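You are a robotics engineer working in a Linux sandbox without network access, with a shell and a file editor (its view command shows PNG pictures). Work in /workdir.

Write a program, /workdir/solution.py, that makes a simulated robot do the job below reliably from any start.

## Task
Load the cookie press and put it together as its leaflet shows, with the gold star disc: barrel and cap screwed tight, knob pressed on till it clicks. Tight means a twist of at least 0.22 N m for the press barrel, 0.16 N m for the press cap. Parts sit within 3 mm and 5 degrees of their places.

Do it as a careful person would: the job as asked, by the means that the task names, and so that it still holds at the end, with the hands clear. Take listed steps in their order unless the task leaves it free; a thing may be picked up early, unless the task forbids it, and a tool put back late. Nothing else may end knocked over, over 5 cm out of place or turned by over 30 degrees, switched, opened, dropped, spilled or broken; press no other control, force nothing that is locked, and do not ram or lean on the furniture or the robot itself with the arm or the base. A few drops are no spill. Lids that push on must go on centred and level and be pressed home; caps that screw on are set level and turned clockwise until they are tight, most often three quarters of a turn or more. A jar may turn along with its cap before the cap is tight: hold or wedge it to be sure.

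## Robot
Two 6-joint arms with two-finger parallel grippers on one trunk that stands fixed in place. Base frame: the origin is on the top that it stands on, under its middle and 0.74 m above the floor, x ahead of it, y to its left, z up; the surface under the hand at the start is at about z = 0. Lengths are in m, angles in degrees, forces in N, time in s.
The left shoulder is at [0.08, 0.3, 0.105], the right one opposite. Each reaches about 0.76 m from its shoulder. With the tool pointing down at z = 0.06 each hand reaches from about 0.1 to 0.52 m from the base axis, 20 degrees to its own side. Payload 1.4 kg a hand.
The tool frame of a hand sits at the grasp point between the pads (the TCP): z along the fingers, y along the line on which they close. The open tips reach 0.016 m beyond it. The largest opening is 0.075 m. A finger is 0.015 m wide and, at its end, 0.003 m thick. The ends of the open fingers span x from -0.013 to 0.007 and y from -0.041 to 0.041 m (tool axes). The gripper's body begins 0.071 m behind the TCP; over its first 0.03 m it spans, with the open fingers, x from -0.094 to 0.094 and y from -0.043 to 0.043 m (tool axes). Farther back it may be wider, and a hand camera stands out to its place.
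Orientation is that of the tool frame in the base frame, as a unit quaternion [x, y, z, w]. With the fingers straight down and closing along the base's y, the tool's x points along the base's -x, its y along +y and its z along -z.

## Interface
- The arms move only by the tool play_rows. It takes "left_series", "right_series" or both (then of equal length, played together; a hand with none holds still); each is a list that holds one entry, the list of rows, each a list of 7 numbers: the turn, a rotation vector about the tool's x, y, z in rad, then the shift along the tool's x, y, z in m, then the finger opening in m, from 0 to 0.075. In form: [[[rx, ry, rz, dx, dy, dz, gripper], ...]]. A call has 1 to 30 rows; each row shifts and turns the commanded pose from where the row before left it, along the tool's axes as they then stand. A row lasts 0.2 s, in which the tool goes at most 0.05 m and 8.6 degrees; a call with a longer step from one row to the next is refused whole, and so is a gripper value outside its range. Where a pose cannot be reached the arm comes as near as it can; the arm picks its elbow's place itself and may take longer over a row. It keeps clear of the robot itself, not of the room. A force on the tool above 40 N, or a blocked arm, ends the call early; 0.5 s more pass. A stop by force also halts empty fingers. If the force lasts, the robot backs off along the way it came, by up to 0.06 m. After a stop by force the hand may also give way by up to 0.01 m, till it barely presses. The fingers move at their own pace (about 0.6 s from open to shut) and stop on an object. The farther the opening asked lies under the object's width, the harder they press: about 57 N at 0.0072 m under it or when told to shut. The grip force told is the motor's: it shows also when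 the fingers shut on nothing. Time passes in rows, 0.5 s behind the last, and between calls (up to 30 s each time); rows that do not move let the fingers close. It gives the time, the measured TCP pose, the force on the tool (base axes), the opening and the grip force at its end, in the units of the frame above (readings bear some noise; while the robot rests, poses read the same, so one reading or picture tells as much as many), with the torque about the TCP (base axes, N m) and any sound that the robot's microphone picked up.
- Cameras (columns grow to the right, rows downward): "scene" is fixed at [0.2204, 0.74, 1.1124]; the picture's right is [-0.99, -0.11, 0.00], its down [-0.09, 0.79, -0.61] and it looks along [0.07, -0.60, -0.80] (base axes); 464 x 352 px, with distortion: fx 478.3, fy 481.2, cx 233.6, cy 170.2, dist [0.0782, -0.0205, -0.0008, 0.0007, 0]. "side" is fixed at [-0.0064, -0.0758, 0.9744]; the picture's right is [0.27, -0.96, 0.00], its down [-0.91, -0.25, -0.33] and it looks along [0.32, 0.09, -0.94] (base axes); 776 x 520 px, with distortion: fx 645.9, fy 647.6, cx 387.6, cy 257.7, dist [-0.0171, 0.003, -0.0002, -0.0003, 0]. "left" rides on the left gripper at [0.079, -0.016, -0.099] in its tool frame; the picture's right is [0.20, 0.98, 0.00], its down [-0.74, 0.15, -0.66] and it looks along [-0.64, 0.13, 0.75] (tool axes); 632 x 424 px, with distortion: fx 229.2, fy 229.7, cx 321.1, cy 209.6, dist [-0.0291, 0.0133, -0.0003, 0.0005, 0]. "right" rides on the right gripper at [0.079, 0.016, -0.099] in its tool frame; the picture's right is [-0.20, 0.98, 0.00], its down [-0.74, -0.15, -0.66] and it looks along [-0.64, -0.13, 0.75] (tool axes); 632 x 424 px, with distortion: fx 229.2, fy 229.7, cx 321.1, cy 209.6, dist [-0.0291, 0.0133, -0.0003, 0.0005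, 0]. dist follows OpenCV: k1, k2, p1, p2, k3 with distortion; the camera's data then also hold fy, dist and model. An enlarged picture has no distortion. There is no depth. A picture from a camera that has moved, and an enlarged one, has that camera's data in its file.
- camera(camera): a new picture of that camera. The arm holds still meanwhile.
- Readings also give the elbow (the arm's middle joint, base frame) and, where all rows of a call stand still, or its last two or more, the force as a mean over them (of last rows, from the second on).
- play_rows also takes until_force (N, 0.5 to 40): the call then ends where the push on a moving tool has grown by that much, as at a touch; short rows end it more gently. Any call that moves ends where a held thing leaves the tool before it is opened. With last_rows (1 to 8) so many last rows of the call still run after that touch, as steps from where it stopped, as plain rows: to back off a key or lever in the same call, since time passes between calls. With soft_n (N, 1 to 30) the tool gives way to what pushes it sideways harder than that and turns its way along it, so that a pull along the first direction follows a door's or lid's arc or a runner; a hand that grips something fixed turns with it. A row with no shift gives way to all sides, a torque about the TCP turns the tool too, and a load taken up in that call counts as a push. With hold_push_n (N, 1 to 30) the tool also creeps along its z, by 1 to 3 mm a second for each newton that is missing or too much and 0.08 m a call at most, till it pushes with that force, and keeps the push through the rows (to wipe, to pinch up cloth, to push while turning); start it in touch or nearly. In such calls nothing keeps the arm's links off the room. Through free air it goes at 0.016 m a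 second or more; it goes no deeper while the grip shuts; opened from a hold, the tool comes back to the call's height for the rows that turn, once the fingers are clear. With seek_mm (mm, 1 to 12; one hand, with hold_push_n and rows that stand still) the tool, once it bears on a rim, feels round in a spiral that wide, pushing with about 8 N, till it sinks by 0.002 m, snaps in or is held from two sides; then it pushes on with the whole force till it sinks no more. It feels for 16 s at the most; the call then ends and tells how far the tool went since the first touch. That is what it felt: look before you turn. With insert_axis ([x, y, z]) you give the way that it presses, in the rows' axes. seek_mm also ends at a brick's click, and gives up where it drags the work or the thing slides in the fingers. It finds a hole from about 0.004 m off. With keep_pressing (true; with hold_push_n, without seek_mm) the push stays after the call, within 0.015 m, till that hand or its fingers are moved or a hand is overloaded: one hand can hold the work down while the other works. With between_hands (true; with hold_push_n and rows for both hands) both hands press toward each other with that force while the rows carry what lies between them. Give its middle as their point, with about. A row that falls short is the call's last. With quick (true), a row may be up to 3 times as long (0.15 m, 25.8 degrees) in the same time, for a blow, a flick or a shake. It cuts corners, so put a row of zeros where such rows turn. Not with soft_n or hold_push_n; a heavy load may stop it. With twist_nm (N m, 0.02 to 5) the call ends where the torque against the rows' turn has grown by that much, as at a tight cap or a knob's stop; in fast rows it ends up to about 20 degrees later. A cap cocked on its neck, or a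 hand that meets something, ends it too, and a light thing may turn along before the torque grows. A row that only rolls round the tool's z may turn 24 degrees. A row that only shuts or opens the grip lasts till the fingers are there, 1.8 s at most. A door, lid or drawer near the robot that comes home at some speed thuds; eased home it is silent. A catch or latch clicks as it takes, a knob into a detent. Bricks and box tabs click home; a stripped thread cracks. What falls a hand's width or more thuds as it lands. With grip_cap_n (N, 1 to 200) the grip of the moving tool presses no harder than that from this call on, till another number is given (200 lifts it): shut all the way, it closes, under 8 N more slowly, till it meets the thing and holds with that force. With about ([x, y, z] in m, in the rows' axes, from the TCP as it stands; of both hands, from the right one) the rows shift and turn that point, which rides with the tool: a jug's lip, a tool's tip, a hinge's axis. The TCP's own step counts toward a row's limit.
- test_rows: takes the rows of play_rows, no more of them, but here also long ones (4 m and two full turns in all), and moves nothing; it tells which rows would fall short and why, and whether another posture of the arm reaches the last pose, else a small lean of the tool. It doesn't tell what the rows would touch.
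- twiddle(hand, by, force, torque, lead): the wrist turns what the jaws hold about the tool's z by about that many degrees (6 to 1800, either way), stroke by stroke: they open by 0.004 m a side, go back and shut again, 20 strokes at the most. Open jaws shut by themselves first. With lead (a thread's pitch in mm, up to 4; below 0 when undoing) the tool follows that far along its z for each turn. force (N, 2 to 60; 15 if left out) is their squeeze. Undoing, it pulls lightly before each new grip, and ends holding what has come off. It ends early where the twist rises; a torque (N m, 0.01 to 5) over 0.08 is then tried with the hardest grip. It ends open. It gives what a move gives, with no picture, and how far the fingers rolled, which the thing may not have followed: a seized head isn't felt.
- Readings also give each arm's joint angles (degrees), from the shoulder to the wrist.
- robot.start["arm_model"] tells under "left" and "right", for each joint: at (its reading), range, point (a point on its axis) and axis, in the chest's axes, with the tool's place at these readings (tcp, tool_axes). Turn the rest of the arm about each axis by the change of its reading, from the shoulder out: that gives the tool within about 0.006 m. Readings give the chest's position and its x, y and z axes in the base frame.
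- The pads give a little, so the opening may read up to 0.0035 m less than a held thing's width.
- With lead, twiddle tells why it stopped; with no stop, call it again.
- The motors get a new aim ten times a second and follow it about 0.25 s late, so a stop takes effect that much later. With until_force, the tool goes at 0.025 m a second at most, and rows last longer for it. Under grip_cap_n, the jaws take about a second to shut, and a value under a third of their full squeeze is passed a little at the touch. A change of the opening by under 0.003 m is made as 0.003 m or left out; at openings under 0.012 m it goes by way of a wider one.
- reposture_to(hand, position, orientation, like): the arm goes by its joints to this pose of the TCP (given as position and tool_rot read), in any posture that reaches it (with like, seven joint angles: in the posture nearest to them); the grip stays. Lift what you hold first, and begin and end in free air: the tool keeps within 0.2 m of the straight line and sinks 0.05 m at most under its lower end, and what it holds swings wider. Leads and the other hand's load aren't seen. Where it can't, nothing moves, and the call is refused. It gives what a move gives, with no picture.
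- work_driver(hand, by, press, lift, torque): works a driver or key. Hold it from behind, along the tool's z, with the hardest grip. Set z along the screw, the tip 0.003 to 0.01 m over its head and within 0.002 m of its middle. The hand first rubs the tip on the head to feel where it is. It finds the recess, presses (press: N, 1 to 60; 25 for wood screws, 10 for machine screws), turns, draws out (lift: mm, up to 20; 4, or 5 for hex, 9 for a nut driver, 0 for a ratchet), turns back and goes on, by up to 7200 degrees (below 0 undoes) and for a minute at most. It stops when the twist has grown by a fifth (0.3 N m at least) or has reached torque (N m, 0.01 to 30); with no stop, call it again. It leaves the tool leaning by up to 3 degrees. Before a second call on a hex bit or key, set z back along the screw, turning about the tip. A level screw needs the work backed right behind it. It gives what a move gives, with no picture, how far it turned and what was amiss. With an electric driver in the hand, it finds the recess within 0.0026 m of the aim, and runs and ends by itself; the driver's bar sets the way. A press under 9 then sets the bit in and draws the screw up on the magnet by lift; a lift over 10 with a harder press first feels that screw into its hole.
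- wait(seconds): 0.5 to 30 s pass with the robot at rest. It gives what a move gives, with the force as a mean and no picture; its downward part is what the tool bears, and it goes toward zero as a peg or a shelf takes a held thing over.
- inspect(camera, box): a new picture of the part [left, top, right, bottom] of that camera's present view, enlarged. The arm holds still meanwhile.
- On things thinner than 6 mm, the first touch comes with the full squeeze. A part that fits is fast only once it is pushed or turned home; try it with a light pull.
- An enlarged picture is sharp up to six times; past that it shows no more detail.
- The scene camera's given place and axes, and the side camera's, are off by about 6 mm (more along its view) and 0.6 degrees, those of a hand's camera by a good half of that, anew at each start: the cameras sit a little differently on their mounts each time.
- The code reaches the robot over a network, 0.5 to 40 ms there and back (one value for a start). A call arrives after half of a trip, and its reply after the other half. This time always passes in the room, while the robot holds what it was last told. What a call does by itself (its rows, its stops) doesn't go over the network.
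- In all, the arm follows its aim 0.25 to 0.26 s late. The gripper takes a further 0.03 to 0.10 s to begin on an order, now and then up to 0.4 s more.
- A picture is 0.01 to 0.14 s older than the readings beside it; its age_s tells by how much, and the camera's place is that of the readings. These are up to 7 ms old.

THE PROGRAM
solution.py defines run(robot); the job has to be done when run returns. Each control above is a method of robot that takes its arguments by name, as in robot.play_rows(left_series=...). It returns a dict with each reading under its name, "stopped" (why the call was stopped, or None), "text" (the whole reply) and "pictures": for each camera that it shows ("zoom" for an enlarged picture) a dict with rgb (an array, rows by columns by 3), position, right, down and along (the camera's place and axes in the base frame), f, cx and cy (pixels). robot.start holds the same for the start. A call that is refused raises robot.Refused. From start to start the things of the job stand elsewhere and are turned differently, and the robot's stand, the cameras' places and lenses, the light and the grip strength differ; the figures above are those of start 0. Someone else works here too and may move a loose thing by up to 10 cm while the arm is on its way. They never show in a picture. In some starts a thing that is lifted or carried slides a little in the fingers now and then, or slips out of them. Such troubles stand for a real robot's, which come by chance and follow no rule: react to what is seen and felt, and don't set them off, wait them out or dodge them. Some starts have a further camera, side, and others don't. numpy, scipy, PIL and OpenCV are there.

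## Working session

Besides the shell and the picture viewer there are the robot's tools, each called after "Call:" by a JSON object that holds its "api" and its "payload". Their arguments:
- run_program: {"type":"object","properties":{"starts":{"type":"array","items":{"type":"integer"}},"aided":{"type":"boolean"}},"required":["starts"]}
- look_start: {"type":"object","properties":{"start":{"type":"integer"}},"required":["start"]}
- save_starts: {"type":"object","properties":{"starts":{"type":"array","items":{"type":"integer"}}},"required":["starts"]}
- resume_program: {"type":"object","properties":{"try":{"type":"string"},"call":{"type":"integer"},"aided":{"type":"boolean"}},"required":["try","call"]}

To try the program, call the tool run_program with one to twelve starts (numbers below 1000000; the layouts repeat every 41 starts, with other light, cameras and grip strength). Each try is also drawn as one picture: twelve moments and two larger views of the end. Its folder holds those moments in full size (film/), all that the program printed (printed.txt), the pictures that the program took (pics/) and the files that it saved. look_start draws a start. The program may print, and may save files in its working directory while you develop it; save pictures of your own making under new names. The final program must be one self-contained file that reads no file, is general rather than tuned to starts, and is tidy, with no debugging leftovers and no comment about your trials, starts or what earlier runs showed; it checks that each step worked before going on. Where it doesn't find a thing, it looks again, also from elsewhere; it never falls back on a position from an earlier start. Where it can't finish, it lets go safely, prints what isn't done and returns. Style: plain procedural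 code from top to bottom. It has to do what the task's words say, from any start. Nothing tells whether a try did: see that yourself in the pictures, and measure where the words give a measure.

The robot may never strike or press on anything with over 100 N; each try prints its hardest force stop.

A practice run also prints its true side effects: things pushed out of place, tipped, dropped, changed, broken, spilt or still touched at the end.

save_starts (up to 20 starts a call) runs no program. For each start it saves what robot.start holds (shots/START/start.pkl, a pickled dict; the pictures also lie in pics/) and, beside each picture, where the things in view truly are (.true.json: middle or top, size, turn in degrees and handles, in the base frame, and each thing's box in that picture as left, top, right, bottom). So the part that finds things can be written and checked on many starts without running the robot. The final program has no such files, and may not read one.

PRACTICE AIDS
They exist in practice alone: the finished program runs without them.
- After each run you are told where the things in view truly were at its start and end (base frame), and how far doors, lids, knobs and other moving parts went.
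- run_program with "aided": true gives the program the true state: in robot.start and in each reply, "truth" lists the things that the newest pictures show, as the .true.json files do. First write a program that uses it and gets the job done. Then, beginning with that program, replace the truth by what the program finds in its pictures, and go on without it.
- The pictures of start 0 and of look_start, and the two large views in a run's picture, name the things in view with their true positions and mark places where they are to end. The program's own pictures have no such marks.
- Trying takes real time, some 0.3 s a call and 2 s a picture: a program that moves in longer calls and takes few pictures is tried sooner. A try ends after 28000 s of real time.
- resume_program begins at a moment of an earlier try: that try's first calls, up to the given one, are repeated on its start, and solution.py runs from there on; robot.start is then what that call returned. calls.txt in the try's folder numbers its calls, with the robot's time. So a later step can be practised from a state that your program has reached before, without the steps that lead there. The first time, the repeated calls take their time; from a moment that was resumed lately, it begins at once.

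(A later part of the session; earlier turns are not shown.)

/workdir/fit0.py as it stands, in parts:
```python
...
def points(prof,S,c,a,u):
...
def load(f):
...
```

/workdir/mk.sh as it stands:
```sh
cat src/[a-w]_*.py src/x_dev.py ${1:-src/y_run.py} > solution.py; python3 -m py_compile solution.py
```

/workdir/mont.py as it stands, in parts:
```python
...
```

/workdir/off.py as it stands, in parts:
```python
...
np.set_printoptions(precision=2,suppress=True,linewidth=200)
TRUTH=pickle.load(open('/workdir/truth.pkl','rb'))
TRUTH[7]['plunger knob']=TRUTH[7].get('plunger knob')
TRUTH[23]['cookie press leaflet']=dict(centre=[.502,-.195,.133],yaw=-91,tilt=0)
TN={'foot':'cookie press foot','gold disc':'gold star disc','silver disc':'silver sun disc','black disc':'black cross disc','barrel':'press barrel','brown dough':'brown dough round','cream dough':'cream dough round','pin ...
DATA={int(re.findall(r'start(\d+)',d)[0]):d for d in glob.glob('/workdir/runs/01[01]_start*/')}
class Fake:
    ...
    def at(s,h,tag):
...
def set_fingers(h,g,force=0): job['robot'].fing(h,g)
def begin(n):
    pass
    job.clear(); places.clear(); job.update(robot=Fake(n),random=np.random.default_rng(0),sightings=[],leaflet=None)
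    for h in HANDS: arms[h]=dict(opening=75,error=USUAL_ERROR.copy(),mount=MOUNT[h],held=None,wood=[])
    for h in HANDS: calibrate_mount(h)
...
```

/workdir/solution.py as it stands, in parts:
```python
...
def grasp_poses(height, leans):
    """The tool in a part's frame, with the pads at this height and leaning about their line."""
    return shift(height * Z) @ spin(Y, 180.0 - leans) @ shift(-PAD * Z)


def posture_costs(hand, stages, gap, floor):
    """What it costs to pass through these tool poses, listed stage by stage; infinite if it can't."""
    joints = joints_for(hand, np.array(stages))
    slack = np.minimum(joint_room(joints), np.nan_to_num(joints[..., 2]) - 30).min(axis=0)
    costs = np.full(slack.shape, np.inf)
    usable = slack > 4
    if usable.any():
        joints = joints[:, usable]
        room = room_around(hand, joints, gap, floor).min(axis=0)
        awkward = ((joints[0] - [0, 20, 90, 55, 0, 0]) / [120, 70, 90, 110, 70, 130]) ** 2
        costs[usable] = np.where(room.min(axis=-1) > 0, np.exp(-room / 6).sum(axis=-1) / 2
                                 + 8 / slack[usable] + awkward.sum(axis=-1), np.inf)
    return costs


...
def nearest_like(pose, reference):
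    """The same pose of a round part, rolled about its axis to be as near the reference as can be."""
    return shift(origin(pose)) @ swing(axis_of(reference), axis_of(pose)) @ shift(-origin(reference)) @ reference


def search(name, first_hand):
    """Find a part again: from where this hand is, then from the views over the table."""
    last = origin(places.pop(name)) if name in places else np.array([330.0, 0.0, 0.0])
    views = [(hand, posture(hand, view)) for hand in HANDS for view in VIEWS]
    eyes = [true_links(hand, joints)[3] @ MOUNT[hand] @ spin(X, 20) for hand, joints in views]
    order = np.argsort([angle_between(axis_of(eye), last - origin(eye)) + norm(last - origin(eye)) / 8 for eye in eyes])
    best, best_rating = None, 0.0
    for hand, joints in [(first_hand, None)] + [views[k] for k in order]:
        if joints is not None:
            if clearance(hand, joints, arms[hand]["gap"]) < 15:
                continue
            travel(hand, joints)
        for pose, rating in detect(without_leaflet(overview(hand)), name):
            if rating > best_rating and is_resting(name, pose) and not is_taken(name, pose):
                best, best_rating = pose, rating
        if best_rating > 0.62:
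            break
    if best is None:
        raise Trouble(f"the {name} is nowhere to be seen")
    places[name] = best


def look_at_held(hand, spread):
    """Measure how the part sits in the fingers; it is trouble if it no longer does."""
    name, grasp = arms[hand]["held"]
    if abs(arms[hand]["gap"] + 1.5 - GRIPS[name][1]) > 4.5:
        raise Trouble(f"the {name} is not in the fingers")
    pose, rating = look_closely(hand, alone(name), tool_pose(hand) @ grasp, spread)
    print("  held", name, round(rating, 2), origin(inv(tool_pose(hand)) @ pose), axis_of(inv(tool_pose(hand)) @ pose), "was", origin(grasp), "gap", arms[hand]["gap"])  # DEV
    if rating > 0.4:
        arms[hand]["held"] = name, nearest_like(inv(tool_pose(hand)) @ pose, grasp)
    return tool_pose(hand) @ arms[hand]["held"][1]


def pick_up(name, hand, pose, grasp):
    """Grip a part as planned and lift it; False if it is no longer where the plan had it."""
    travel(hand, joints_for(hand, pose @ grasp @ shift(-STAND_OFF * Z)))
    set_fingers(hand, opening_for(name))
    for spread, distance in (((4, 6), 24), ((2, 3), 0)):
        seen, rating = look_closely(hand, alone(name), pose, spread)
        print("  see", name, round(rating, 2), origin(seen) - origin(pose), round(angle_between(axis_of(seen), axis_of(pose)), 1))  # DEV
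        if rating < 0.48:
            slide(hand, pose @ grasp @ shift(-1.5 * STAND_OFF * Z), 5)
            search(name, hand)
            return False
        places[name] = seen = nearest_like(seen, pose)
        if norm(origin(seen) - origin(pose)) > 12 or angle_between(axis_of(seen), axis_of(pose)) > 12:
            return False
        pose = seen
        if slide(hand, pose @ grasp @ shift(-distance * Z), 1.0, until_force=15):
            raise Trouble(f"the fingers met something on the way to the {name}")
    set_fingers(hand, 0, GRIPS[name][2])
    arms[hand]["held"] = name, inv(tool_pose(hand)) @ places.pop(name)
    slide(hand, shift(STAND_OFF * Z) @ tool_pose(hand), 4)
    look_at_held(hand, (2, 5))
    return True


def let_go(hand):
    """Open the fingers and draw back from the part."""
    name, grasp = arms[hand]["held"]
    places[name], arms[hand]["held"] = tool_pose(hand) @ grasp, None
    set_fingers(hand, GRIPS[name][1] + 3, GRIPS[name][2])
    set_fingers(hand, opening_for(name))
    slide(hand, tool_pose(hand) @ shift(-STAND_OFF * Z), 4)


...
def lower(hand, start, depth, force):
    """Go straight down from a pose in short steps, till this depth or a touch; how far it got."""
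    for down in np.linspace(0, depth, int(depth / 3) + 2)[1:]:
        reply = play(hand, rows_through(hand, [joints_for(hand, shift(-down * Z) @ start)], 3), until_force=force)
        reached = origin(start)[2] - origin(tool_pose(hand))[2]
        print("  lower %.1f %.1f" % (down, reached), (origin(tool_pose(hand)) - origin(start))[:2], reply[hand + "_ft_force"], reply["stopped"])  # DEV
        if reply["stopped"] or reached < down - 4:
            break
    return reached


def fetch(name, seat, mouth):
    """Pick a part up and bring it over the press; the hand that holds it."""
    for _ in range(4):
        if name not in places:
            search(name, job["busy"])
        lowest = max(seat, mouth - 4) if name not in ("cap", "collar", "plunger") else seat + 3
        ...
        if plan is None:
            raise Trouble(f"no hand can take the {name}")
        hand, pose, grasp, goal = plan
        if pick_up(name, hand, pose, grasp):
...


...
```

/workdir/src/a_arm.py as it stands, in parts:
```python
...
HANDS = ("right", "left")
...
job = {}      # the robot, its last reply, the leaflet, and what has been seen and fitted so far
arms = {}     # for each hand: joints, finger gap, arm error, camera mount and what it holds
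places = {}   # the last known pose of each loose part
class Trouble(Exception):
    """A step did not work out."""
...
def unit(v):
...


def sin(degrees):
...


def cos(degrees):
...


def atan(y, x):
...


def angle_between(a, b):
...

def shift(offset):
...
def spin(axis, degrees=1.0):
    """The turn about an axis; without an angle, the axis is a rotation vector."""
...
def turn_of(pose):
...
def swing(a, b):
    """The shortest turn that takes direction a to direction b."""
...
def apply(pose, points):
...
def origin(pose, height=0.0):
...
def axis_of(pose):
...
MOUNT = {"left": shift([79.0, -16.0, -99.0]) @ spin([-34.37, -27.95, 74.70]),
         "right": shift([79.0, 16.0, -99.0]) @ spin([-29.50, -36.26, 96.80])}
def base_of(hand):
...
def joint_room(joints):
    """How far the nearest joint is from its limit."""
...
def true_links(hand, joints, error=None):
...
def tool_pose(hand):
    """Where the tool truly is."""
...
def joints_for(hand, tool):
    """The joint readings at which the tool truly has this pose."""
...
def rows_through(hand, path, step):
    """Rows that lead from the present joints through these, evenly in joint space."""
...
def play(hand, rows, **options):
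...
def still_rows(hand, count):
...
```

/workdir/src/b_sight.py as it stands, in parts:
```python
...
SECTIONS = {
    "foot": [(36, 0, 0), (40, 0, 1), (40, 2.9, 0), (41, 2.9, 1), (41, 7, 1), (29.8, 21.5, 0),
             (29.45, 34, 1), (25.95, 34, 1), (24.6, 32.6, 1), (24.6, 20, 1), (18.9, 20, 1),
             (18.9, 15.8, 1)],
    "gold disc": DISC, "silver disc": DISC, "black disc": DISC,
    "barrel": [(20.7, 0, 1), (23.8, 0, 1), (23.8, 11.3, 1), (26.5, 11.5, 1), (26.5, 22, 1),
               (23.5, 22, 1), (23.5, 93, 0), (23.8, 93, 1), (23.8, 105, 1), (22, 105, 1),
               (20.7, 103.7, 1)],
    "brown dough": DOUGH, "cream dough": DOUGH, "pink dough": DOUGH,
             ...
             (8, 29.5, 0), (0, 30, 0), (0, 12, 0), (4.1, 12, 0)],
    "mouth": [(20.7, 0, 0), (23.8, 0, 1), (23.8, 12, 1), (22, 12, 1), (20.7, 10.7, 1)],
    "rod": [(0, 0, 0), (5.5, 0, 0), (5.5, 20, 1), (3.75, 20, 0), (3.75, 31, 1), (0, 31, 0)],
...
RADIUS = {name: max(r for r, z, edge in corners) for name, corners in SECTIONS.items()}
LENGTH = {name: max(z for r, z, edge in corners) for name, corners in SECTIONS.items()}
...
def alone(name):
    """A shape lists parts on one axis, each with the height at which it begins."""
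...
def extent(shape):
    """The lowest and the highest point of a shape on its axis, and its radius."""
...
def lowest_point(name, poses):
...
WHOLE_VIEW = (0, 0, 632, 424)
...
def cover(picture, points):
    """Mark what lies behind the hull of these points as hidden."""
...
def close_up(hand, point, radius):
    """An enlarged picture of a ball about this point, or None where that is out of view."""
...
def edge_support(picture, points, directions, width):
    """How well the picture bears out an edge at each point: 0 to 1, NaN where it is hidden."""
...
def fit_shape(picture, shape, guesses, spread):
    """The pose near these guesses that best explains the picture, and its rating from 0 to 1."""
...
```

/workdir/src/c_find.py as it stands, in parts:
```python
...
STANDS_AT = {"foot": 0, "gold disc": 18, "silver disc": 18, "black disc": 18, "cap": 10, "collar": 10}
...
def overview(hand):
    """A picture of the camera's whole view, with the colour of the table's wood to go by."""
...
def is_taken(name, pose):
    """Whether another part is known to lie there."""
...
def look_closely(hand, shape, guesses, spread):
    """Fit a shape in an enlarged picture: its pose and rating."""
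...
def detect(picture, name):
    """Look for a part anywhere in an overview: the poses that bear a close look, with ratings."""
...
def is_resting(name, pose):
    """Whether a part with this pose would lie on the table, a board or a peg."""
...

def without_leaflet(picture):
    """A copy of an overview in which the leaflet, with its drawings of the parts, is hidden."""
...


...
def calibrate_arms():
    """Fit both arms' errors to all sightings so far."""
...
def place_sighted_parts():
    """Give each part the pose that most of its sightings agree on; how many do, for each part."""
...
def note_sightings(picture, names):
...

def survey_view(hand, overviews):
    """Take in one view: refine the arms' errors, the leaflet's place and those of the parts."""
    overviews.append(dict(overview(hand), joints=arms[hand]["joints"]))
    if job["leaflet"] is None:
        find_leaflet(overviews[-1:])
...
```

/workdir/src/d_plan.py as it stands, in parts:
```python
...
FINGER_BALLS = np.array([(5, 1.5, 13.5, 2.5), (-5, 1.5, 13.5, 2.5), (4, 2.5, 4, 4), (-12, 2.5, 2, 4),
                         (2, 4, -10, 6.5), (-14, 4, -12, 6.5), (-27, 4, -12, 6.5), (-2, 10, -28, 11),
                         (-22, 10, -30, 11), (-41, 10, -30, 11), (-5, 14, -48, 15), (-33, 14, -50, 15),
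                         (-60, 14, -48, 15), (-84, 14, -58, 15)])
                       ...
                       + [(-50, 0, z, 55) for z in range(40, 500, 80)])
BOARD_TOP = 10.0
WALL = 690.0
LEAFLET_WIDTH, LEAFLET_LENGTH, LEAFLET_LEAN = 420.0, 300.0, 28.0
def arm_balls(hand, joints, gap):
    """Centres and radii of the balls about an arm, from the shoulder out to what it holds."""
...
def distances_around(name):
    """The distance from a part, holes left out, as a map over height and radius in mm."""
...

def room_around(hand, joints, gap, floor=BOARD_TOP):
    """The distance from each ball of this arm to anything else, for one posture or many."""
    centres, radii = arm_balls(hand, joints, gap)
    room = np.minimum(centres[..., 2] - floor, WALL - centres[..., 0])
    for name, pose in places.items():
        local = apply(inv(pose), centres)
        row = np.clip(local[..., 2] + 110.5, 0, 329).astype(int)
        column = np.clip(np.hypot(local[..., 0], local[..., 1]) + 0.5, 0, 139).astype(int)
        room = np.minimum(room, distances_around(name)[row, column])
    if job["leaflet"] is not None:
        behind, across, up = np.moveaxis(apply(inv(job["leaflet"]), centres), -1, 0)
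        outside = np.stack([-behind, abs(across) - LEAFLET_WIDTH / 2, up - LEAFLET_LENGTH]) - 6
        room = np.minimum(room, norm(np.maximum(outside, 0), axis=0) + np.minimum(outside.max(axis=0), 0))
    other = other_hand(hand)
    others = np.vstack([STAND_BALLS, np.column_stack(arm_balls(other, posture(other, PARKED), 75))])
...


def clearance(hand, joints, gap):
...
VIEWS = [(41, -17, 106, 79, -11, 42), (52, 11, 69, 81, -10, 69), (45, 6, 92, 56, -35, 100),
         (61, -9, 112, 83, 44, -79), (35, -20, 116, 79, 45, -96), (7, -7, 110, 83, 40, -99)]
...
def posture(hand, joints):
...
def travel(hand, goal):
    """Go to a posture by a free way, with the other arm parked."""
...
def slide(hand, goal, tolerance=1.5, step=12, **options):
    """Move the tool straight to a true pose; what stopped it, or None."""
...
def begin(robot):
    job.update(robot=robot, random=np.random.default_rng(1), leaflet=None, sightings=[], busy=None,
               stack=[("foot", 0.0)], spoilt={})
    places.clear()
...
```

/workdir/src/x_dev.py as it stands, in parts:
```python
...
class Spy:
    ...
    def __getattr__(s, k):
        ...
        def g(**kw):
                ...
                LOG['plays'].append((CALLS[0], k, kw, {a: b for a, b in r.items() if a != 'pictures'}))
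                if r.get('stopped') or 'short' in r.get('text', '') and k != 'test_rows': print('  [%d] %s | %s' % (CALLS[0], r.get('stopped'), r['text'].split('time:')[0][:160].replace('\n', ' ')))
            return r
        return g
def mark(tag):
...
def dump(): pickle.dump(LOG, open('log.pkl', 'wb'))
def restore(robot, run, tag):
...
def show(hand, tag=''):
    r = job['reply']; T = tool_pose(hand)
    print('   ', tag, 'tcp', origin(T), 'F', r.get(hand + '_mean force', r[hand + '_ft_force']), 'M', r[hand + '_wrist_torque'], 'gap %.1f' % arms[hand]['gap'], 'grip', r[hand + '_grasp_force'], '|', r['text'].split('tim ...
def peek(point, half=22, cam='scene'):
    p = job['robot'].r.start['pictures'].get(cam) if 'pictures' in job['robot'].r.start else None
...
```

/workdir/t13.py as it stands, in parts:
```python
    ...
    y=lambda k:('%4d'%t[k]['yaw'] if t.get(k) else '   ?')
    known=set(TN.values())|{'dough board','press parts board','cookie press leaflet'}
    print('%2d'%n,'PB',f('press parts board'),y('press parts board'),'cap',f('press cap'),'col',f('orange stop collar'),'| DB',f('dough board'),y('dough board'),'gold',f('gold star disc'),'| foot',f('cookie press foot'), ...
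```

```bash
cd /workdir && python3 - <<'E'
import pickle
T=pickle.load(open('truth.pkl','rb'))
print({(tuple(T[n][k]['size'])) for n in T for k in ('dough board','press parts board') if T[n].get(k) and 'size' in T[n][k]})
s=open('src/b_sight.py').read()
s=s.replace("""               (23.5, 22, 1), (23.5, 93, 0), (23.8, 93, 1), (23.8, 105, 1), (22, 105, 1),
               (20.7, 103.7, 1)],""","""               (23.5, 22, 1), (23.5, 93, 0), (23.8, 93, 1), (23.8, 105, 1), (22, 105, 1),
               (20.7, 103.7, 1), (20.7, 93, 1), (23.4, 93, 0), (23.4, 11.3, 0), (20.7, 11.3, 1)],""")
s=s.replace('''"mouth": [(20.7, 0, 0),''','''"mouth": [(20.7, 0, 1),''')
open('src/b_sight.py','w').write(s)
s=open('src/c_find.py').read()
s=s.replace('''def without_leaflet(picture):''','''def find_board(pictures, names):
    """Place the board that carries these parts by its upper edges."""
    carried = np.array([origin(places[name]) for name in names if name in places])
    if len(carried):
        shares = np.linspace(-0.9, 0.9, 10)
        outline = BOARD * np.array([(s, side, 1) for side in (-1, 1) for s in shares]
                                   + [(side, s, 1) for side in (-1, 1) for s in shares])
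        directions = np.repeat([X, Y], 20, axis=0)
        guesses = job["random"].uniform((-70, -70, -7), (70, 70, 7), (3000, 3)) + carried.mean(axis=0) * [1, 1, 0]
        for spread in (4, 2, 1, 0):
            poses = shift(guesses * [1, 1, 0]) @ spin(Z, guesses[:, 2])
            ratings = sum(np.nansum(edge_support(picture, apply(poses, outline), directions, 1.5 + spread / 2) - 0.3, axis=1)
                          for picture in pictures)
            best = np.argsort(-ratings)[:20]
            guesses = np.repeat(guesses[best], 20, axis=0)
            guesses += job["random"].normal(0, spread, guesses.shape) * [1, 1, 0.4]
        job["boards"].append(poses[best[0]])


def without_leaflet(picture):''')
open('src/c_find.py','w').write(s)
s=open('src/d_plan.py').read()
s=s.replace("BOARD_TOP = 10.0\n","BOARD = np.array([125.0, 85.0, 10.0])\n")
s=s.replace('''def room_around(hand, joints, gap, floor=BOARD_TOP):
    """The distance from each ball of this arm to anything else, for one posture or many."""
    centres, radii = arm_balls(hand, joints, gap)
    room = np.minimum(centres[..., 2] - floor, WALL - centres[..., 0])
    for name, pose in places.items():
        local = apply(inv(pose), centres)
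        row = np.clip(local[..., 2] + 110.5, 0, 329).astype(int)
        column = np.clip(np.hypot(local[..., 0], local[..., 1]) + 0.5, 0, 139).astype(int)
        room = np.minimum(room, distances_around(name)[row, column])
    if job["leaflet"] is not None:
        behind, across, up = np.moveaxis(apply(inv(job["leaflet"]), centres), -1, 0)
        outside = np.stack([-behind, abs(across) - LEAFLET_WIDTH / 2, up - LEAFLET_LENGTH]) - 6
        room = np.minimum(room, norm(np.maximum(outside, 0), axis=0) + np.minimum(outside.max(axis=0), 0))
''','''def box_distance(pose, low, high, points):
    local = apply(inv(pose), points)
    outside = np.maximum(low - local, local - high)
    return norm(np.maximum(outside, 0), axis=-1) + np.minimum(outside.max(axis=-1), 0)


def room_at(points):
    """The distance from these points to the things on the table."""
    room = WALL - points[..., 0]
    for name, pose in places.items():
        local = apply(inv(pose), points)
        row = np.clip(local[..., 2] + 110.5, 0, 329).astype(int)
        column = np.clip(np.hypot(local[..., 0], local[..., 1]) + 0.5, 0, 139).astype(int)
        room = np.minimum(room, distances_around(name)[row, column])
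    for pose in job["boards"]:
        room = np.minimum(room, box_distance(pose, -BOARD - 3, BOARD + [3, 3, 0], points))
    if job["leaflet"] is not None:
        half = LEAFLET_WIDTH / 2 + 6
        room = np.minimum(room, box_distance(job["leaflet"], (-6, -half, -300), (300, half, LEAFLET_LENGTH + 6), points))
    return room


def room_around(hand, joints, gap):
    """The distance from each ball of this arm to anything else, for one posture or many."""
    centres, radii = arm_balls(hand, joints, gap)
    room = np.minimum(centres[..., 2], room_at(centres))
''')
s=s.replace('''            survey_view(hand, overviews)
''','''            survey_view(hand, overviews)
    find_board(overviews, ("cap", "collar"))
    find_board(overviews, ("gold disc", "silver disc", "black disc"))
''')
s=s.replace("leaflet=None, sightings","leaflet=None, boards=[], sightings")
open('src/d_plan.py','w').write(s)
E
sed -i 's/sightings=\[\],leaflet=None)/sightings=[],leaflet=None,boards=[])/' off.py; cat t6.py
cat > t14.py <<'E'
exec(open('/workdir/off.py').read())
for n in sorted(DATA):
    begin(n); F=job['robot']; ov=[]
    for h in HANDS:
        for tag in sorted({l['tag'] for l in F.L if l['hand']==h and l['tag']!='fing'},key=str):
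            F.at(h,tag)
            if F.L[F.i]['box']!=list(WHOLE_VIEW): continue
            ov.append(dict(overview(h),joints=arms[h]['joints']))
            note_sightings(ov[-1],STANDS_AT)
    calibrate_arms(); place_sighted_parts()
    for p in ov: p['eye']=true_links(p['hand'],p['joints'])[3]@arms[p['hand']]['mount']
    t=time.time(); find_board(ov,('cap','collar')); find_board(ov,('gold disc','silver disc','black disc'))
    print(n,len(ov),[(origin(b)[:2]-np.array(TRUTH[n][k]['centre'][:2])*1000,round(turn_of(b)[2]-TRUTH[n][k]['yaw']-90,1)) for b,k in zip(job['boards'],('press parts board','dough board'))],round(time.time()-t,1),flush=True)
E
python3 t14.py
```

```text
{(0.17, 0.25, 0.01), (0.17, 0.25, 0.018)}
exec(open('/workdir/off.py').read())
POSE={**pickle.load(open('my/pose_a.pk','rb')),**pickle.load(open('my/pose_b.pk','rb'))}
for n in [int(a) for a in sys.argv[2:]]:
    begin(n); R=job['robot']; W=[]; t=time.time()
    for h in HANDS:
        for k in range(5):
            R.at(h,('wide',k)); survey_view(h,W)
    L=job['leaflet']; T=TRUTH[n]['cookie press leaflet']; c=place_sighted_parts(); o=[]
    for name in LOOKS:
        if name not in places: o.append(name+' MISSING'); continue
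        if tmid(n,name) is None: continue
        e=norm(origin(places[name],LENGTH[name]/2)-tmid(n,name)); a=angle_between(axis_of(places[name]),axis_of(POSE[n,name][0])) if (n,name) in POSE else 0
        if 'dough' in name or 'disc' in name or name=='collar': a=min(a,180-a)
        if e>8 or a>6: o.append(f'{name} {e:.0f}mm {a:.0f}deg')
    print(n,(origin(L)-np.array(T['centre'])*[1000,1000,0]+[96.5,0,0])[:2].round(),round(time.time()-t),R.n,[int(v) for v in c.values()],len(job['sightings']),o,flush=True)
0 10 [(array([ 1.81, -3.38]), np.float64(-0.4)), (array([-0.23, -1.54]), np.float64(0.8))] 0.3
1 10 [(array([-0.83,  0.24]), np.float64(0.2)), (array([0.99, 1.09]), np.float64(-0.1))] 0.3
3 10 [(array([ 1.24, -1.94]), np.float64(-0.2)), (array([-0.25,  1.3 ]), np.float64(0.5))] 0.3
5 10 [(array([1.1 , 0.36]), np.float64(0.0)), (array([1.42, 1.84]), np.float64(-0.0))] 0.3
7 10 [(array([-0.91,  0.37]), np.float64(0.8)), (array([0.5 , 0.17]), np.float64(0.2))] 0.3
9 10 [(array([ 1.43, -2.17]), np.float64(-0.2)), (array([ 1.17, -0.11]), np.float64(0.5))] 0.3
13 10 [(array([ 0.8 , -4.68]), np.float64(-0.0)), (array([-0.18, -1.27]), np.float64(-0.2))] 0.3
16 10 [(array([-0.69, -0.07]), np.float64(-0.0)), (array([ 0.43, -1.13]), np.float64(-0.1))] 0.3
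19 10 [(array([-0.38, -0.12]), np.float64(0.0)), (array([ 1.88, -1.71]), np.float64(0.6))] 0.3
23 10 [(array([-2.53,  1.85]), np.float64(0.1)), (array([1.58, 0.91]), np.float64(-0.2))] 0.3
25 10 [(array([1.97, 0.08]), np.float64(-0.8)), (array([3.91, 1.29]), np.float64(0.6))] 0.3
30 10 [(array([-0.84, -1.28]), np.float64(-0.2)), (array([ 0.28, -0.29]), np.float64(-0.0))] 0.3
```

```bash
cd /workdir && cat > src/e_act.py <<'E'


# ---------------------------------------------------------------- picking up and putting down

# For each part: the heights at which it may be gripped, its width there, and the squeeze in N.
GRIPS = {
    "gold disc": ((8.5, 10), 45.6, 20),
    "barrel": ((92, 80, 68), 47.3, 40),
    "brown dough": ((20, 22, 15), 39, 3.5),
    "cream dough": ((20, 22, 15), 39, 3.5),
    "pink dough": ((20, 22, 15), 39, 3.5),
    "plunger": ((58, 48, 32), 11, 30),
    "cap": ((12, 14), 56.9, 40),
    "collar": ((12, 14), 26, 20),
    "knob": ((20, 22, 24), 38, 50),
}
EITHER_WAY_UP = ("gold disc", "brown dough", "cream dough", "pink dough", "collar")
PAD = 8.0          # from the tool's origin to the middle of the pads
STAND_OFF = 45.0   # how far back the hand stands to look before and after it grips
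ROLLS = np.arange(0.0, 360.0, 10.0)
# With a positive lean the camera sees past the held part's side, down to where it is to go.
FITTING_LEANS = np.array([10, 17, 24, 31, 38, 45])
ALL_LEANS = np.r_[-66, -59, -52, -45, -38, -30, -20, -10, 0, FITTING_LEANS, 52, 60, 68]


def opening_for(name):
    return min(75.0, GRIPS[name][1] + 18)


def grasp_poses(height, leans):
    """The tool in a part's frame, with the pads at this height and leaning about their line."""
    return shift(height * Z) @ spin(Y, 180.0 - leans) @ shift(-PAD * Z)


def posture_costs(hand, stages, gap):
    """What it costs to pass through these tool poses, listed stage by stage; infinite if it can't."""
    joints = joints_for(hand, np.array(stages))
    slack = np.minimum(joint_room(joints), np.nan_to_num(joints[..., 2]) - 30).min(axis=0)
    costs = np.full(slack.shape, np.inf)
    usable = slack > 4
    if usable.any():
        joints = joints[:, usable]
        room = room_around(hand, joints, gap).min(axis=0)
        awkward = ((joints[0] - [0, 20, 90, 55, 0, 0]) / [120, 70, 90, 110, 70, 130]) ** 2
        costs[usable] = np.where(room.min(axis=-1) > 0, np.exp(-room / 6).sum(axis=-1) / 2
                                 + 8 / slack[usable] + awkward.sum(axis=-1), np.inf)
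    return costs


def plan_grasp(name, goal_stages, goal_costs, leans):
    """The best hand, pose, grasp and goal for taking a part to one of these goals, or None."""
    poses = [places[name]]
    if name in EITHER_WAY_UP:
        poses.append(places[name] @ shift(LENGTH[name] * Z) @ spin(X, 180))
        poses = [pose for pose in poses if axis_of(pose)[2] > -0.5]
    poses = np.concatenate([pose @ spin(Z, ROLLS) for pose in poses])
    best, plan = np.inf, None
    for hand in HANDS:
        for rank, height in enumerate(GRIPS[name][0]):
            grasps = grasp_poses(height, leans)
            tools = poses @ grasps[:, None]
            picks = posture_costs(hand, [tools, tools @ shift(-STAND_OFF * Z), shift(STAND_OFF * Z) @ tools],
                                  opening_for(name))
            picks += 6 * tools[..., 2, 1] ** 2 + job["failures"] * job["random"].uniform(0, 1.5, picks.shape)
            possible = np.isfinite(picks).any(axis=1)
            if possible.any():
                grasps, picks = grasps[possible], picks[possible]
                stages = [goals @ grasps[:, None] for goals in goal_stages]
                puts = posture_costs(hand, [*stages, stages[0] @ shift(-STAND_OFF * Z)], opening_for(name))
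                puts += goal_costs + 6 * stages[0][..., 2, 1] ** 2
                costs = picks.min(axis=1) + puts.min(axis=1) + ((leans[possible] - 22) / 40) ** 2 + rank
                k = costs.argmin()
                if costs[k] < best:
                    best, plan = costs[k], (hand, poses[picks[k].argmin()], grasps[k], goal_stages[0][puts[k].argmin()])
    print("  plan", name, plan and (plan[0], joints_for(plan[0], plan[1] @ plan[2]).round(), joints_for(plan[0], plan[3] @ plan[2]).round(), round(atan(-plan[2][0, 2], -plan[2][2, 2])), round(origin(plan[2], PAD)[2]), origin(plan[3]).round()), round(best, 1))  # DEV
    return plan


def nearest_like(pose, reference):
    """The same pose of a round part, rolled about its axis to be as near the reference as can be."""
    return shift(origin(pose)) @ swing(axis_of(reference), axis_of(pose)) @ shift(-origin(reference)) @ reference


def search(name):
    """Find a part again: from where the busy hand is, then from the views over the table."""
    last = origin(places.pop(name)) if name in places else np.array([330.0, 0.0, 0.0])
    views = [(hand, posture(hand, view)) for hand in HANDS for view in VIEWS]
    eyes = [true_links(hand, joints)[3] @ MOUNT[hand] @ spin(X, 20) for hand, joints in views]
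    order = np.argsort([angle_between(axis_of(eye), last - origin(eye)) + norm(last - origin(eye)) / 8 for eye in eyes])
    best, best_rating = None, 0.0
    for hand, joints in [(job["busy"], None)] + [views[k] for k in order]:
        if joints is not None:
            if clearance(hand, joints, arms[hand]["gap"]) < 15:
                continue
            travel(hand, joints)
        for pose, rating in detect(without_leaflet(overview(hand)), name):
            if rating > best_rating and is_resting(name, pose) and not is_taken(name, pose):
                best, best_rating = pose, rating
        if best_rating > 0.62:
            break
    if best is None:
        raise Trouble(f"the {name} is nowhere to be seen")
    places[name] = best
    print("  found", name, origin(best), axis_of(best), round(best_rating, 2))  # DEV


def look_at_held(hand, spread):
    """Measure how the part sits in the fingers; it is trouble if it no longer does."""
    name, grasp = arms[hand]["held"]
    if abs(arms[hand]["gap"] + 1.5 - GRIPS[name][1]) > 4.5:
        raise Trouble(f"the {name} is not in the fingers")
    pose, rating = look_closely(hand, alone(name), tool_pose(hand) @ grasp, spread)
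    print("  held", name, round(rating, 2), origin(inv(tool_pose(hand)) @ pose), axis_of(inv(tool_pose(hand)) @ pose), "was", origin(grasp), "gap %.1f" % arms[hand]["gap"])  # DEV
    if rating > 0.4:
        arms[hand]["held"] = name, nearest_like(inv(tool_pose(hand)) @ pose, grasp)
    return held_pose(hand)


def held_pose(hand):
    return tool_pose(hand) @ arms[hand]["held"][1]


def grip(hand, name):
    set_fingers(hand, 0, GRIPS[name][2])
    arms[hand]["held"] = name, inv(tool_pose(hand)) @ places.pop(name)


def pick_up(name, hand, pose, grasp):
    """Grip a part as planned and lift it; False if it is no longer where the plan had it."""
    travel(hand, joints_for(hand, pose @ grasp @ shift(-STAND_OFF * Z)))
    set_fingers(hand, opening_for(name))
    for spread, distance in (((4, 6), 24), ((2, 3), 0)):
        seen, rating = look_closely(hand, alone(name), pose, spread)
        print("  see", name, round(rating, 2), origin(seen) - origin(pose), round(angle_between(axis_of(seen), axis_of(pose)), 1))  # DEV
        if rating < 0.48:
            slide(hand, pose @ grasp @ shift(-1.5 * STAND_OFF * Z), 5)
            search(name)
            return False
        places[name] = seen = nearest_like(seen, pose)
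        if norm(origin(seen) - origin(pose)) > 12 or angle_between(axis_of(seen), axis_of(pose)) > 12:
            return False
        pose = seen
        if slide(hand, pose @ grasp @ shift(-distance * Z), 1.0, until_force=15):
            raise Trouble(f"the fingers met something on the way to the {name}")
    grip(hand, name)
    slide(hand, shift(STAND_OFF * Z) @ tool_pose(hand), 4)
    look_at_held(hand, (2, 5))
    return True


def release(hand):
    name = arms[hand]["held"][0]
    places[name], arms[hand]["held"] = held_pose(hand), None
    set_fingers(hand, GRIPS[name][1] + 3, GRIPS[name][2])
    set_fingers(hand, opening_for(name))


def let_go(hand):
    """Open the fingers and draw back from the part."""
    release(hand)
    slide(hand, tool_pose(hand) @ shift(-STAND_OFF * Z), 4)


def lower(hand, start, depth):
    """Go straight down from a pose in short steps, till this depth or a touch; how far it got."""
    for down in np.linspace(0, depth, int(depth / 3) + 2)[1:]:
        reply = play(hand, rows_through(hand, [joints_for(hand, shift(-down * Z) @ start)], 3), until_force=10)
        reached = origin(start)[2] - origin(tool_pose(hand))[2]
        print("  lower %.1f %.1f" % (down, reached), (origin(tool_pose(hand)) - origin(start))[:2], reply[hand + "_ft_force"], reply["stopped"])  # DEV
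        if reply["stopped"] or reached < down - 3:
            break
    return reached


def free_spots(name):
    """A few places on the bare table that have room about them, and what it costs to use them."""
    spots = np.array([(x, y, 5.0) for x in range(160, 480, 20) for y in range(-420, 440, 20)])
    room = room_at(spots) - RADIUS[name]
    reach = np.min([abs(norm(spots - base_of(hand), axis=1) - 320) for hand in HANDS], axis=0)
    costs = 6 * np.exp(-room / 25) + (reach / 120) ** 2 + norm(spots - origin(places[name]), axis=1) / 300
    costs[(room < 12) | (spots[:, 0] < 260) & (abs(abs(spots[:, 1]) - 300) < 120)] = np.inf
    chosen = []
    for k in np.argsort(costs):
        if all(norm(spots[k] - spots[other]) > 70 for other in chosen) and len(chosen) < 5:
            chosen.append(k)
    return spots[chosen] * [1, 1, 0], costs[chosen]


def table_goals(name):
    """Poses on the table for a part: upright or, as a step toward that, on its side."""
    spots, costs = free_spots(name)
    turns = [spin(Z, ROLLS)]
    if axis_of(places[name])[2] < -0.3 and name not in EITHER_WAY_UP:
        turns = [spin(Z, ROLLS[::2]) @ spin(Y, tilt) for tilt in (-85, 85, -97, 97)]
    turns = np.concatenate(turns) @ shift(-LENGTH[name] / 2 * Z)
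    turns = shift(-lowest_point(name, turns)[:, None] * Z) @ turns
    goals = shift(spots)[:, None] @ turns
    return goals.reshape(-1, 4, 4), (costs[:, None] - 10 * axis_of(turns)[:, 2]).ravel()


def put_down(hand, goal):
    """Set the held part down on the table in this pose."""
    travel(hand, joints_for(hand, shift(STAND_OFF * Z) @ goal @ inv(arms[hand]["held"][1])))
    look_at_held(hand, (2, 4))
    start = shift(6 * Z) @ goal @ inv(arms[hand]["held"][1])
    slide(hand, start, 1.5, until_force=15)
    lower(hand, start, 10)
    let_go(hand)


def stand_up(name):
    """Move a part to a free spot, turning it upright or as near to that as one grasp allows."""
    goals, costs = table_goals(name)
    plan = plan_grasp(name, [goals, shift(STAND_OFF * Z) @ goals], costs, ALL_LEANS)
    if plan is None:
        raise Trouble(f"no hand can take the {name}")
    hand, pose, grasp, goal = plan
    if pick_up(name, hand, pose, grasp):
        put_down(hand, goal)
        pose, rating = look_closely(hand, alone(name), places[name], (4, 8))
        print("  stood", name, round(rating, 2), origin(pose), axis_of(pose))  # DEV
        if rating > 0.55:
            places[name] = pose
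        else:
            search(name)
E
cat > src/f_build.py <<'E'


# ---------------------------------------------------------------- building the press

# The leaflet's steps: the height of each part's seat, the height at which it first meets the
# press, and the pieces of the press that it is aimed by.
STEPS = {
    "gold disc": (20, 34, (("foot", 0),)),
    "barrel": (24, 34, (("foot", 0),)),
    "brown dough": (24, 129, (("mouth", 117),)),
    "cream dough": (48, 129, (("mouth", 117),)),
    "pink dough": (72, 129, (("mouth", 117),)),
    "plunger": (96, 129, (("mouth", 117),)),
    "cap": (117, 179, (("mouth", 117), ("rod", 148))),
    "collar": (133, 179, (("cap", 117), ("rod", 148))),
    "knob": (168, 179, (("cap", 117), ("collar", 133), ("rod", 148))),
}
TWISTS = {"barrel": 0.22, "cap": 0.16}


def set_press(pose):
    for name, height in job["stack"]:
        places[name] = shift(origin(pose) + height * Z)


def look_at_press(hand, shape, spread):
    """Measure where the press stands from some pieces of it; its pose and the rating."""
    low, high, radius = extent(shape)
    picture = close_up(hand, origin(places["foot"], (low + high) / 2), np.hypot(radius, (high - low) / 2) + 2 * spread + 4)
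    if picture is None:
        return places["foot"], 0.0
    if arms[hand]["held"]:
        rings = [(r * cos(a), r * sin(a), z) for r, z, edge in SECTIONS[arms[hand]["held"][0]] for a in range(0, 360, 20)]
        cover(picture, apply(held_pose(hand), np.array(rings)))
    return fit_shape(picture, shape, places["foot"], (spread, 0.7))


def aim(hand, shape, level, tolerance, spread=2.0):
    """Bring the held part onto the press's axis, with its lower face at this height."""
    for attempt in range(6):
        held = look_at_held(hand, (1, 1.5))
        press, rating = look_at_press(hand, shape, spread)
        if rating < 0.35:
            raise Trouble("the press is not where it was")
        top = extent(shape)[1]
        set_press(shift(origin(press, top) - top * Z))
        axis = unit(axis_of(press) + Z)
        error = origin(press, top) + (level - top) * axis - origin(held)
        print("  aim", level, round(rating, 2), error, round(angle_between(axis_of(held), axis), 2), "press", origin(places["foot"]), np.degrees(axis_of(press)[:2]))  # DEV
        goal = shift(origin(held) + error) @ swing(axis_of(held), axis) @ shift(-origin(held)) @ tool_pose(hand)
        if norm(error[:2]) < tolerance and abs(error[2]) < 2 and angle_between(axis_of(held), axis) < 1:
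            break
        slide(hand, goal, 0.4)
        spread = 1.0
    return goal


def fetch(name):
    """Pick a part up and bring it over the press; the hand that holds it."""
    seat, mouth, shape = STEPS[name]
    lowest = {"gold disc": mouth + 3, "barrel": seat, "plunger": seat, "cap": seat, "collar": seat + 3, "knob": seat}.get(name, mouth - 3)
    for _ in range(7):
        if name not in places:
            search(name)
        goals = shift(origin(places["foot"], lowest)) @ spin(Z, ROLLS)
        hovers = shift((mouth + 22 - lowest) * Z) @ goals
        stages = [goals, hovers] + [goals @ spin(Z, -80)] * (name in TWISTS)
        upward = axis_of(places[name])[2]
        plan = None
        if (abs(upward) if name in EITHER_WAY_UP else upward) > 0.75:
            plan = plan_grasp(name, stages, 0, FITTING_LEANS)
        if plan is None:
            stand_up(name)
        elif pick_up(name, *plan[:3]):
            hand, hover = plan[0], shift((mouth + 22 - lowest) * Z) @ plan[3]
            travel(hand, joints_for(hand, hover @ inv(arms[hand]["held"][1])))
            return hand
    raise Trouble(f"the {name} could not be picked up")


def finger_reach(hand):
    """The height, on the held part's axis, of the lowest corner of the fingers."""
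    tips = np.array([(x, 0, 16) for x in (-7, 7)])
    return apply(inv(arms[hand]["held"][1]), tips)[:, 2].min()


def downward(hand):
    return (-tool_pose(hand)[2, :3]).tolist()


def arc(hand, centre, way, most=130):
    """Postures that carry the tool round an upright axis, for as far as the arm has room."""
    turns = spin(Z, way * np.arange(5.0, most + 1, 5))
    path = joints_for(hand, shift(centre) @ turns @ shift(-centre) @ tool_pose(hand))
    room = room_around(hand, np.nan_to_num(path), 75)[:, :-2 * len(FINGER_BALLS)].min(axis=1)
    return path[np.cumprod((joint_room(path) > 4) & (room > 2)) > 0]
E
python3 - <<'E'
s=open('/workdir/src/d_plan.py').read()
s=s.replace('stack=[("foot", 0.0)], spoilt={})','stack=[("foot", 0.0)], failures=0)')
open('/workdir/src/d_plan.py','w').write(s)
s=open('/workdir/src/x_dev.py').read()
s=s.replace("r['text'].split('time:')[0][:230].replace('\\n', ' ')","notes(r)").replace("r['text'].split('time:')[0][:160].replace('\\n', ' ')","notes(r)")
s+='''def notes(r): return ' / '.join(l for l in r['text'].split('\\n') if not l.startswith(('time:', 'left_', 'right_', 'chest')) and 'joints allow' not in l)[:260]
'''
open('/workdir/src/x_dev.py','w').write(s)
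E
cat > e6.py <<'E'
def run(robot):
    restore(robot,'013_start0','disc')
    job['boards']=[shift([349,-182,0]),shift([355,220,0])]
    try:
        name='barrel'; seat,mouth,shape=STEPS[name]
        hand=fetch(name); aim(hand,shape,mouth+12,1.5,4); g=aim(hand,shape,mouth+3,0.6); mark('barrel over'); P=origin(places['foot'],50)
        lower(hand,g,16); mark('barrel down'); print(origin(inv(look_at_press(hand,shape,1)[0])@look_at_held(hand,(1,1)))); peek(P,24)
        held=arms[hand]['held']; arms[hand]['held']=None; path=arc(hand,origin(places['foot']),-1); arms[hand]['held']=held; print(len(path),path[-1])
        for k in range(0,len(path),4):
            play(hand,rows_through(hand,path[k:k+4],10),hold_push_n=10,insert_axis=downward(hand),twist_nm=0.3); show(hand); peek(P,24)
        print(origin(inv(look_at_press(hand,shape,1)[0])@look_at_held(hand,(1,1)))); mark('turned')
    except Exception: print(traceback.format_exc())
    dump()
E
sh mk.sh e6.py
```

```text
(no output)
```

Call:
{"api": "resume_program", "payload": {"try": "013_start0", "call": 213}}

```text
start 0: the program ran to its end; ended at 243 s after 110 calls; force stops 0; side effects: press barrel is still touched; picture: runs/017_start0/film.png
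truly, at the start (base frame, m): cookie press foot middle [0.348, -0.004, 0.017], turned -41.0 degrees; gold star disc middle [0.355, 0.18, 0.02], turned -90.0 degrees; brown dough round middle [0.489, 0.265, 0.019], turned -69.0 degrees; cream dough round middle [0.387, 0.241, 0.022], turned -175.0 degrees; pink dough round middle [0.454, -0.054, 0.012], turned -29.0 degrees; press plunger middle [0.492, -0.292, 0.042], turned 124.0 degrees; orange stop collar middle [0.313, -0.225, 0.017], turned -96.0 degrees; press barrel middle [0.426, -0.222, 0.036], turned 176.0 degrees; press cap middle [0.341, -0.157, 0.018], turned 19.0 degrees; plunger knob middle [0.241, -0.082, 0.015], turned 135.0 degrees; dough board middle [0.355, 0.22, 0.009], turned -90.0 degrees; black cross disc middle [0.437, 0.18, 0.02], turned -90.0 degrees; press parts board middle [0.349, -0.182, 0.005], turned -90.0 degrees; silver sun disc middle [0.273, 0.18, 0.02], turned -90.0 degrees; cookie press leaflet middle [0.608, -0.014, 0.133], turned -92.0 degrees
truly, at the end (base frame, m): cookie press foot middle [0.355, 0.003, 0.018], turned -60.0 degrees; gold star disc middle [0.355, 0.003, 0.023], turned -103.0 degrees; brown dough round middle [0.489, 0.265, 0.019], turned -69.0 degrees; cream dough round middle [0.387, 0.241, 0.022], turned -175.0 degrees; pink dough round middle [0.454, -0.054, 0.012], turned -29.0 degrees; press plunger middle [0.492, -0.292, 0.042], turned 124.0 degrees; orange stop collar middle [0.313, -0.225, 0.017], turned -96.0 degrees; press barrel middle [0.354, 0.002, 0.082], turned 91.0 degrees; press cap middle [0.341, -0.157, 0.018], turned 19.0 degrees; plunger knob middle [0.241, -0.082, 0.015], turned 135.0 degrees; press parts board middle [0.349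, -0.182, 0.005], turned -90.0 degrees; silver sun disc middle [0.273, 0.18, 0.02], turned -90.0 degrees; black cross disc middle [0.437, 0.18, 0.02], turned -90.0 degrees; dough board middle [0.355, 0.22, 0.009], turned -90.0 degrees; cookie press leaflet middle [0.608, -0.014, 0.133], turned -92.0 degrees
lower 2.5 2.1 [ 0.57 -1.15] [0.5, 0.8, -0.5] None
  lower 5.0 4.1 [0.47 0.53] [1.1, 0.7, 0.7] None
  lower 7.5 7.0 [-0.6  -0.47] [-3.6, -2.6, -0.2] None
  lower 10.0 6.9 [-0.2   0.53] [0.7, -0.6, 2.2] None
  stood barrel 0.7 [ 359.15 -379.93   -1.37] [ 0.   -0.01  1.  ]
  plan barrel ('right', array([-14.,  -4., 116.,  45.,   3.,   4.]), array([ 44.,  20.,  82.,  56., -12., -27.]), -24, 92, array([349.,  -5.,  25.])) 2.7
  see barrel 0.64 [ 0.65 -2.51  0.43] 0.6
  see barrel 0.64 [0.07 1.36 0.43] 0.1
  held barrel 0.67 [36.97  0.07 91.74] [-0.4  -0.01 -0.91] was [37.63  0.06 92.06] gap 47.0
  held barrel 0.64 [36.97  0.41 91.83] [-0.41 -0.01 -0.91] was [36.97  0.07 91.74] gap 47.0
  aim 46 0.6 [-1.18  0.91 -9.72] 0.32 press [347.37  -3.9    2.25] [-0.17 -0.31]
  held barrel 0.64 [37.02  0.42 91.81] [-0.41 -0.01 -0.91] was [36.97  0.41 91.83] gap 47.0
  aim 46 0.58 [ 0.53 -0.33 -0.27] 0.03 press [347.61  -4.22   2.28] [-0.2  -0.27]
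  held barrel 0.63 [37.08  0.51 91.73] [-0.41 -0.01 -0.91] was [37.02  0.42 91.81] gap 47.0
  aim 37 0.58 [ 0.66 -0.29 -9.37] 0.07 press [347.61  -4.25   2.22] [-0.2  -0.29]
  held barrel 0.63 [37.67  0.33 91.03] [-0.41 -0.01 -0.91] was [37.08  0.51 91.73] gap 47.0
  aim 37 0.59 [0.43 0.62 0.55] 0.12 press [348.09  -4.69   1.95] [-0.23 -0.27]
  held barrel 0.62 [37.63  0.37 91.07] [-0.41 -0.01 -0.91] was [37.67  0.33 91.03] gap 47.0
  aim 37 0.59 [-0.02 -0.14  0.42] 0.13 press [348.26  -5.     2.  ] [-0.15 -0.15]
== call 304 barrel over cpu 9
  lower 2.7 2.2 [0.43 0.45] [0.4, 0.7, -1.6] None
  lower 5.3 7.0 [-0.3   0.02] [-2.9, -3.1, -2.3] None
  lower 8.0 6.9 [-0.4  -0.08] [1.1, 1.4, 1.3] None
  lower 10.7 7.1 [-0.42 -0.81] [-1.0, -0.4, 2.0] None
== call 308 barrel down cpu 9
  held barrel 0.65 [38.43  0.15 90.54] [-0.41 -0.01 -0.91] was [37.63  0.37 91.07] gap 47.0
[ 0.5   0.09 29.97]
20 [49.97 31.22 63.06 81.86 23.27 75.88]
     tcp [346.15  -5.11 129.46] F [4.5, 2.6, 6.5] M [-0.06, 0.38, 0.13] gap 47.0 grip 34.5 | 
     tcp [346.2   -4.19 128.7 ] F [-2.2, -1.2, 8.0] M [-0.07, 0.06, 0.11] gap 47.0 grip 33.8 | 
     tcp [348.89  -0.37 128.13] F [-3.0, -1.9, 8.1] M [-0.16, 0.06, 0.08] gap 47.0 grip 33.6 | 
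     tcp [352.57  -0.39 128.4 ] F [-1.5, -0.3, 12.1] M [-0.4, 0.04, 0.01] gap 46.7 grip 33.2 | 
     tcp [351.49  -1.   128.33] F [0.7, 1.0, 13.8] M [-0.29, 0.1, 0.03] gap 46.7 grip 33.6 | 
  held barrel 0.62 [41.17 -0.61 88.98] [-0.44  0.   -0.9 ] was [38.43  0.15 90.54] gap 46.7
[-0.21 -0.16 28.82]
== call 323 turned cpu 11
```

```bash
cd /workdir && cat > e6.py <<'E'
def run(robot):
    restore(robot,'017_start0','barrel down'); hand='right'; name='barrel'; shape=(('foot',0),('barrel',28))
    try:
        grasp=grasp_poses(92,np.array(24))
        for stroke in range(7):
            held=arms[hand]['held']; arms[hand]['held']=None; path=arc(hand,origin(places['foot']),-1); arms[hand]['held']=held; print('stroke',stroke,len(path))
            play(hand,still_rows(hand,6),hold_push_n=25,insert_axis=downward(hand),keep_pressing=True); show(hand,'push')
            for k in range(0,len(path),9):
                r=play(hand,rows_through(hand,path[k:k+9],10),hold_push_n=25,insert_axis=downward(hand),twist_nm=0.35); show(hand)
                if r['stopped']: break
            play(hand,still_rows(hand,3)); show(hand,'after')
            release(hand); set_fingers(hand,75); show(hand,'open'); mark('stroke%d'%stroke)
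            b,rb=look_closely(hand,alone('barrel'),places['barrel'],(2,2)); f,rf=look_closely(hand,alone('foot'),places['foot'],(5,1)); print('   barrel',origin(inv(f)@b),np.degrees(axis_of(b)[:2]),round(rb,2),round(rf,2),origin(f))
            if r['stopped']: break
            set_press(f); places['barrel']=nearest_like(b,places['barrel'])
            slide(hand,places['barrel']@grasp,2)
            path=arc(hand,origin(places['foot']),1)
            for k in range(0,len(path),9): play(hand,rows_through(hand,path[k:k+9],12))
            b,rb=look_closely(hand,alone('barrel'),places['barrel'],(2,2)); places['barrel']=nearest_like(b,tool_pose(hand)@inv(grasp))
            slide(hand,places['barrel']@grasp,1); grip(hand,name)
    except Exception: print(traceback.format_exc())
    dump()
E
sh mk.sh e6.py
```

```text
(no output)
```

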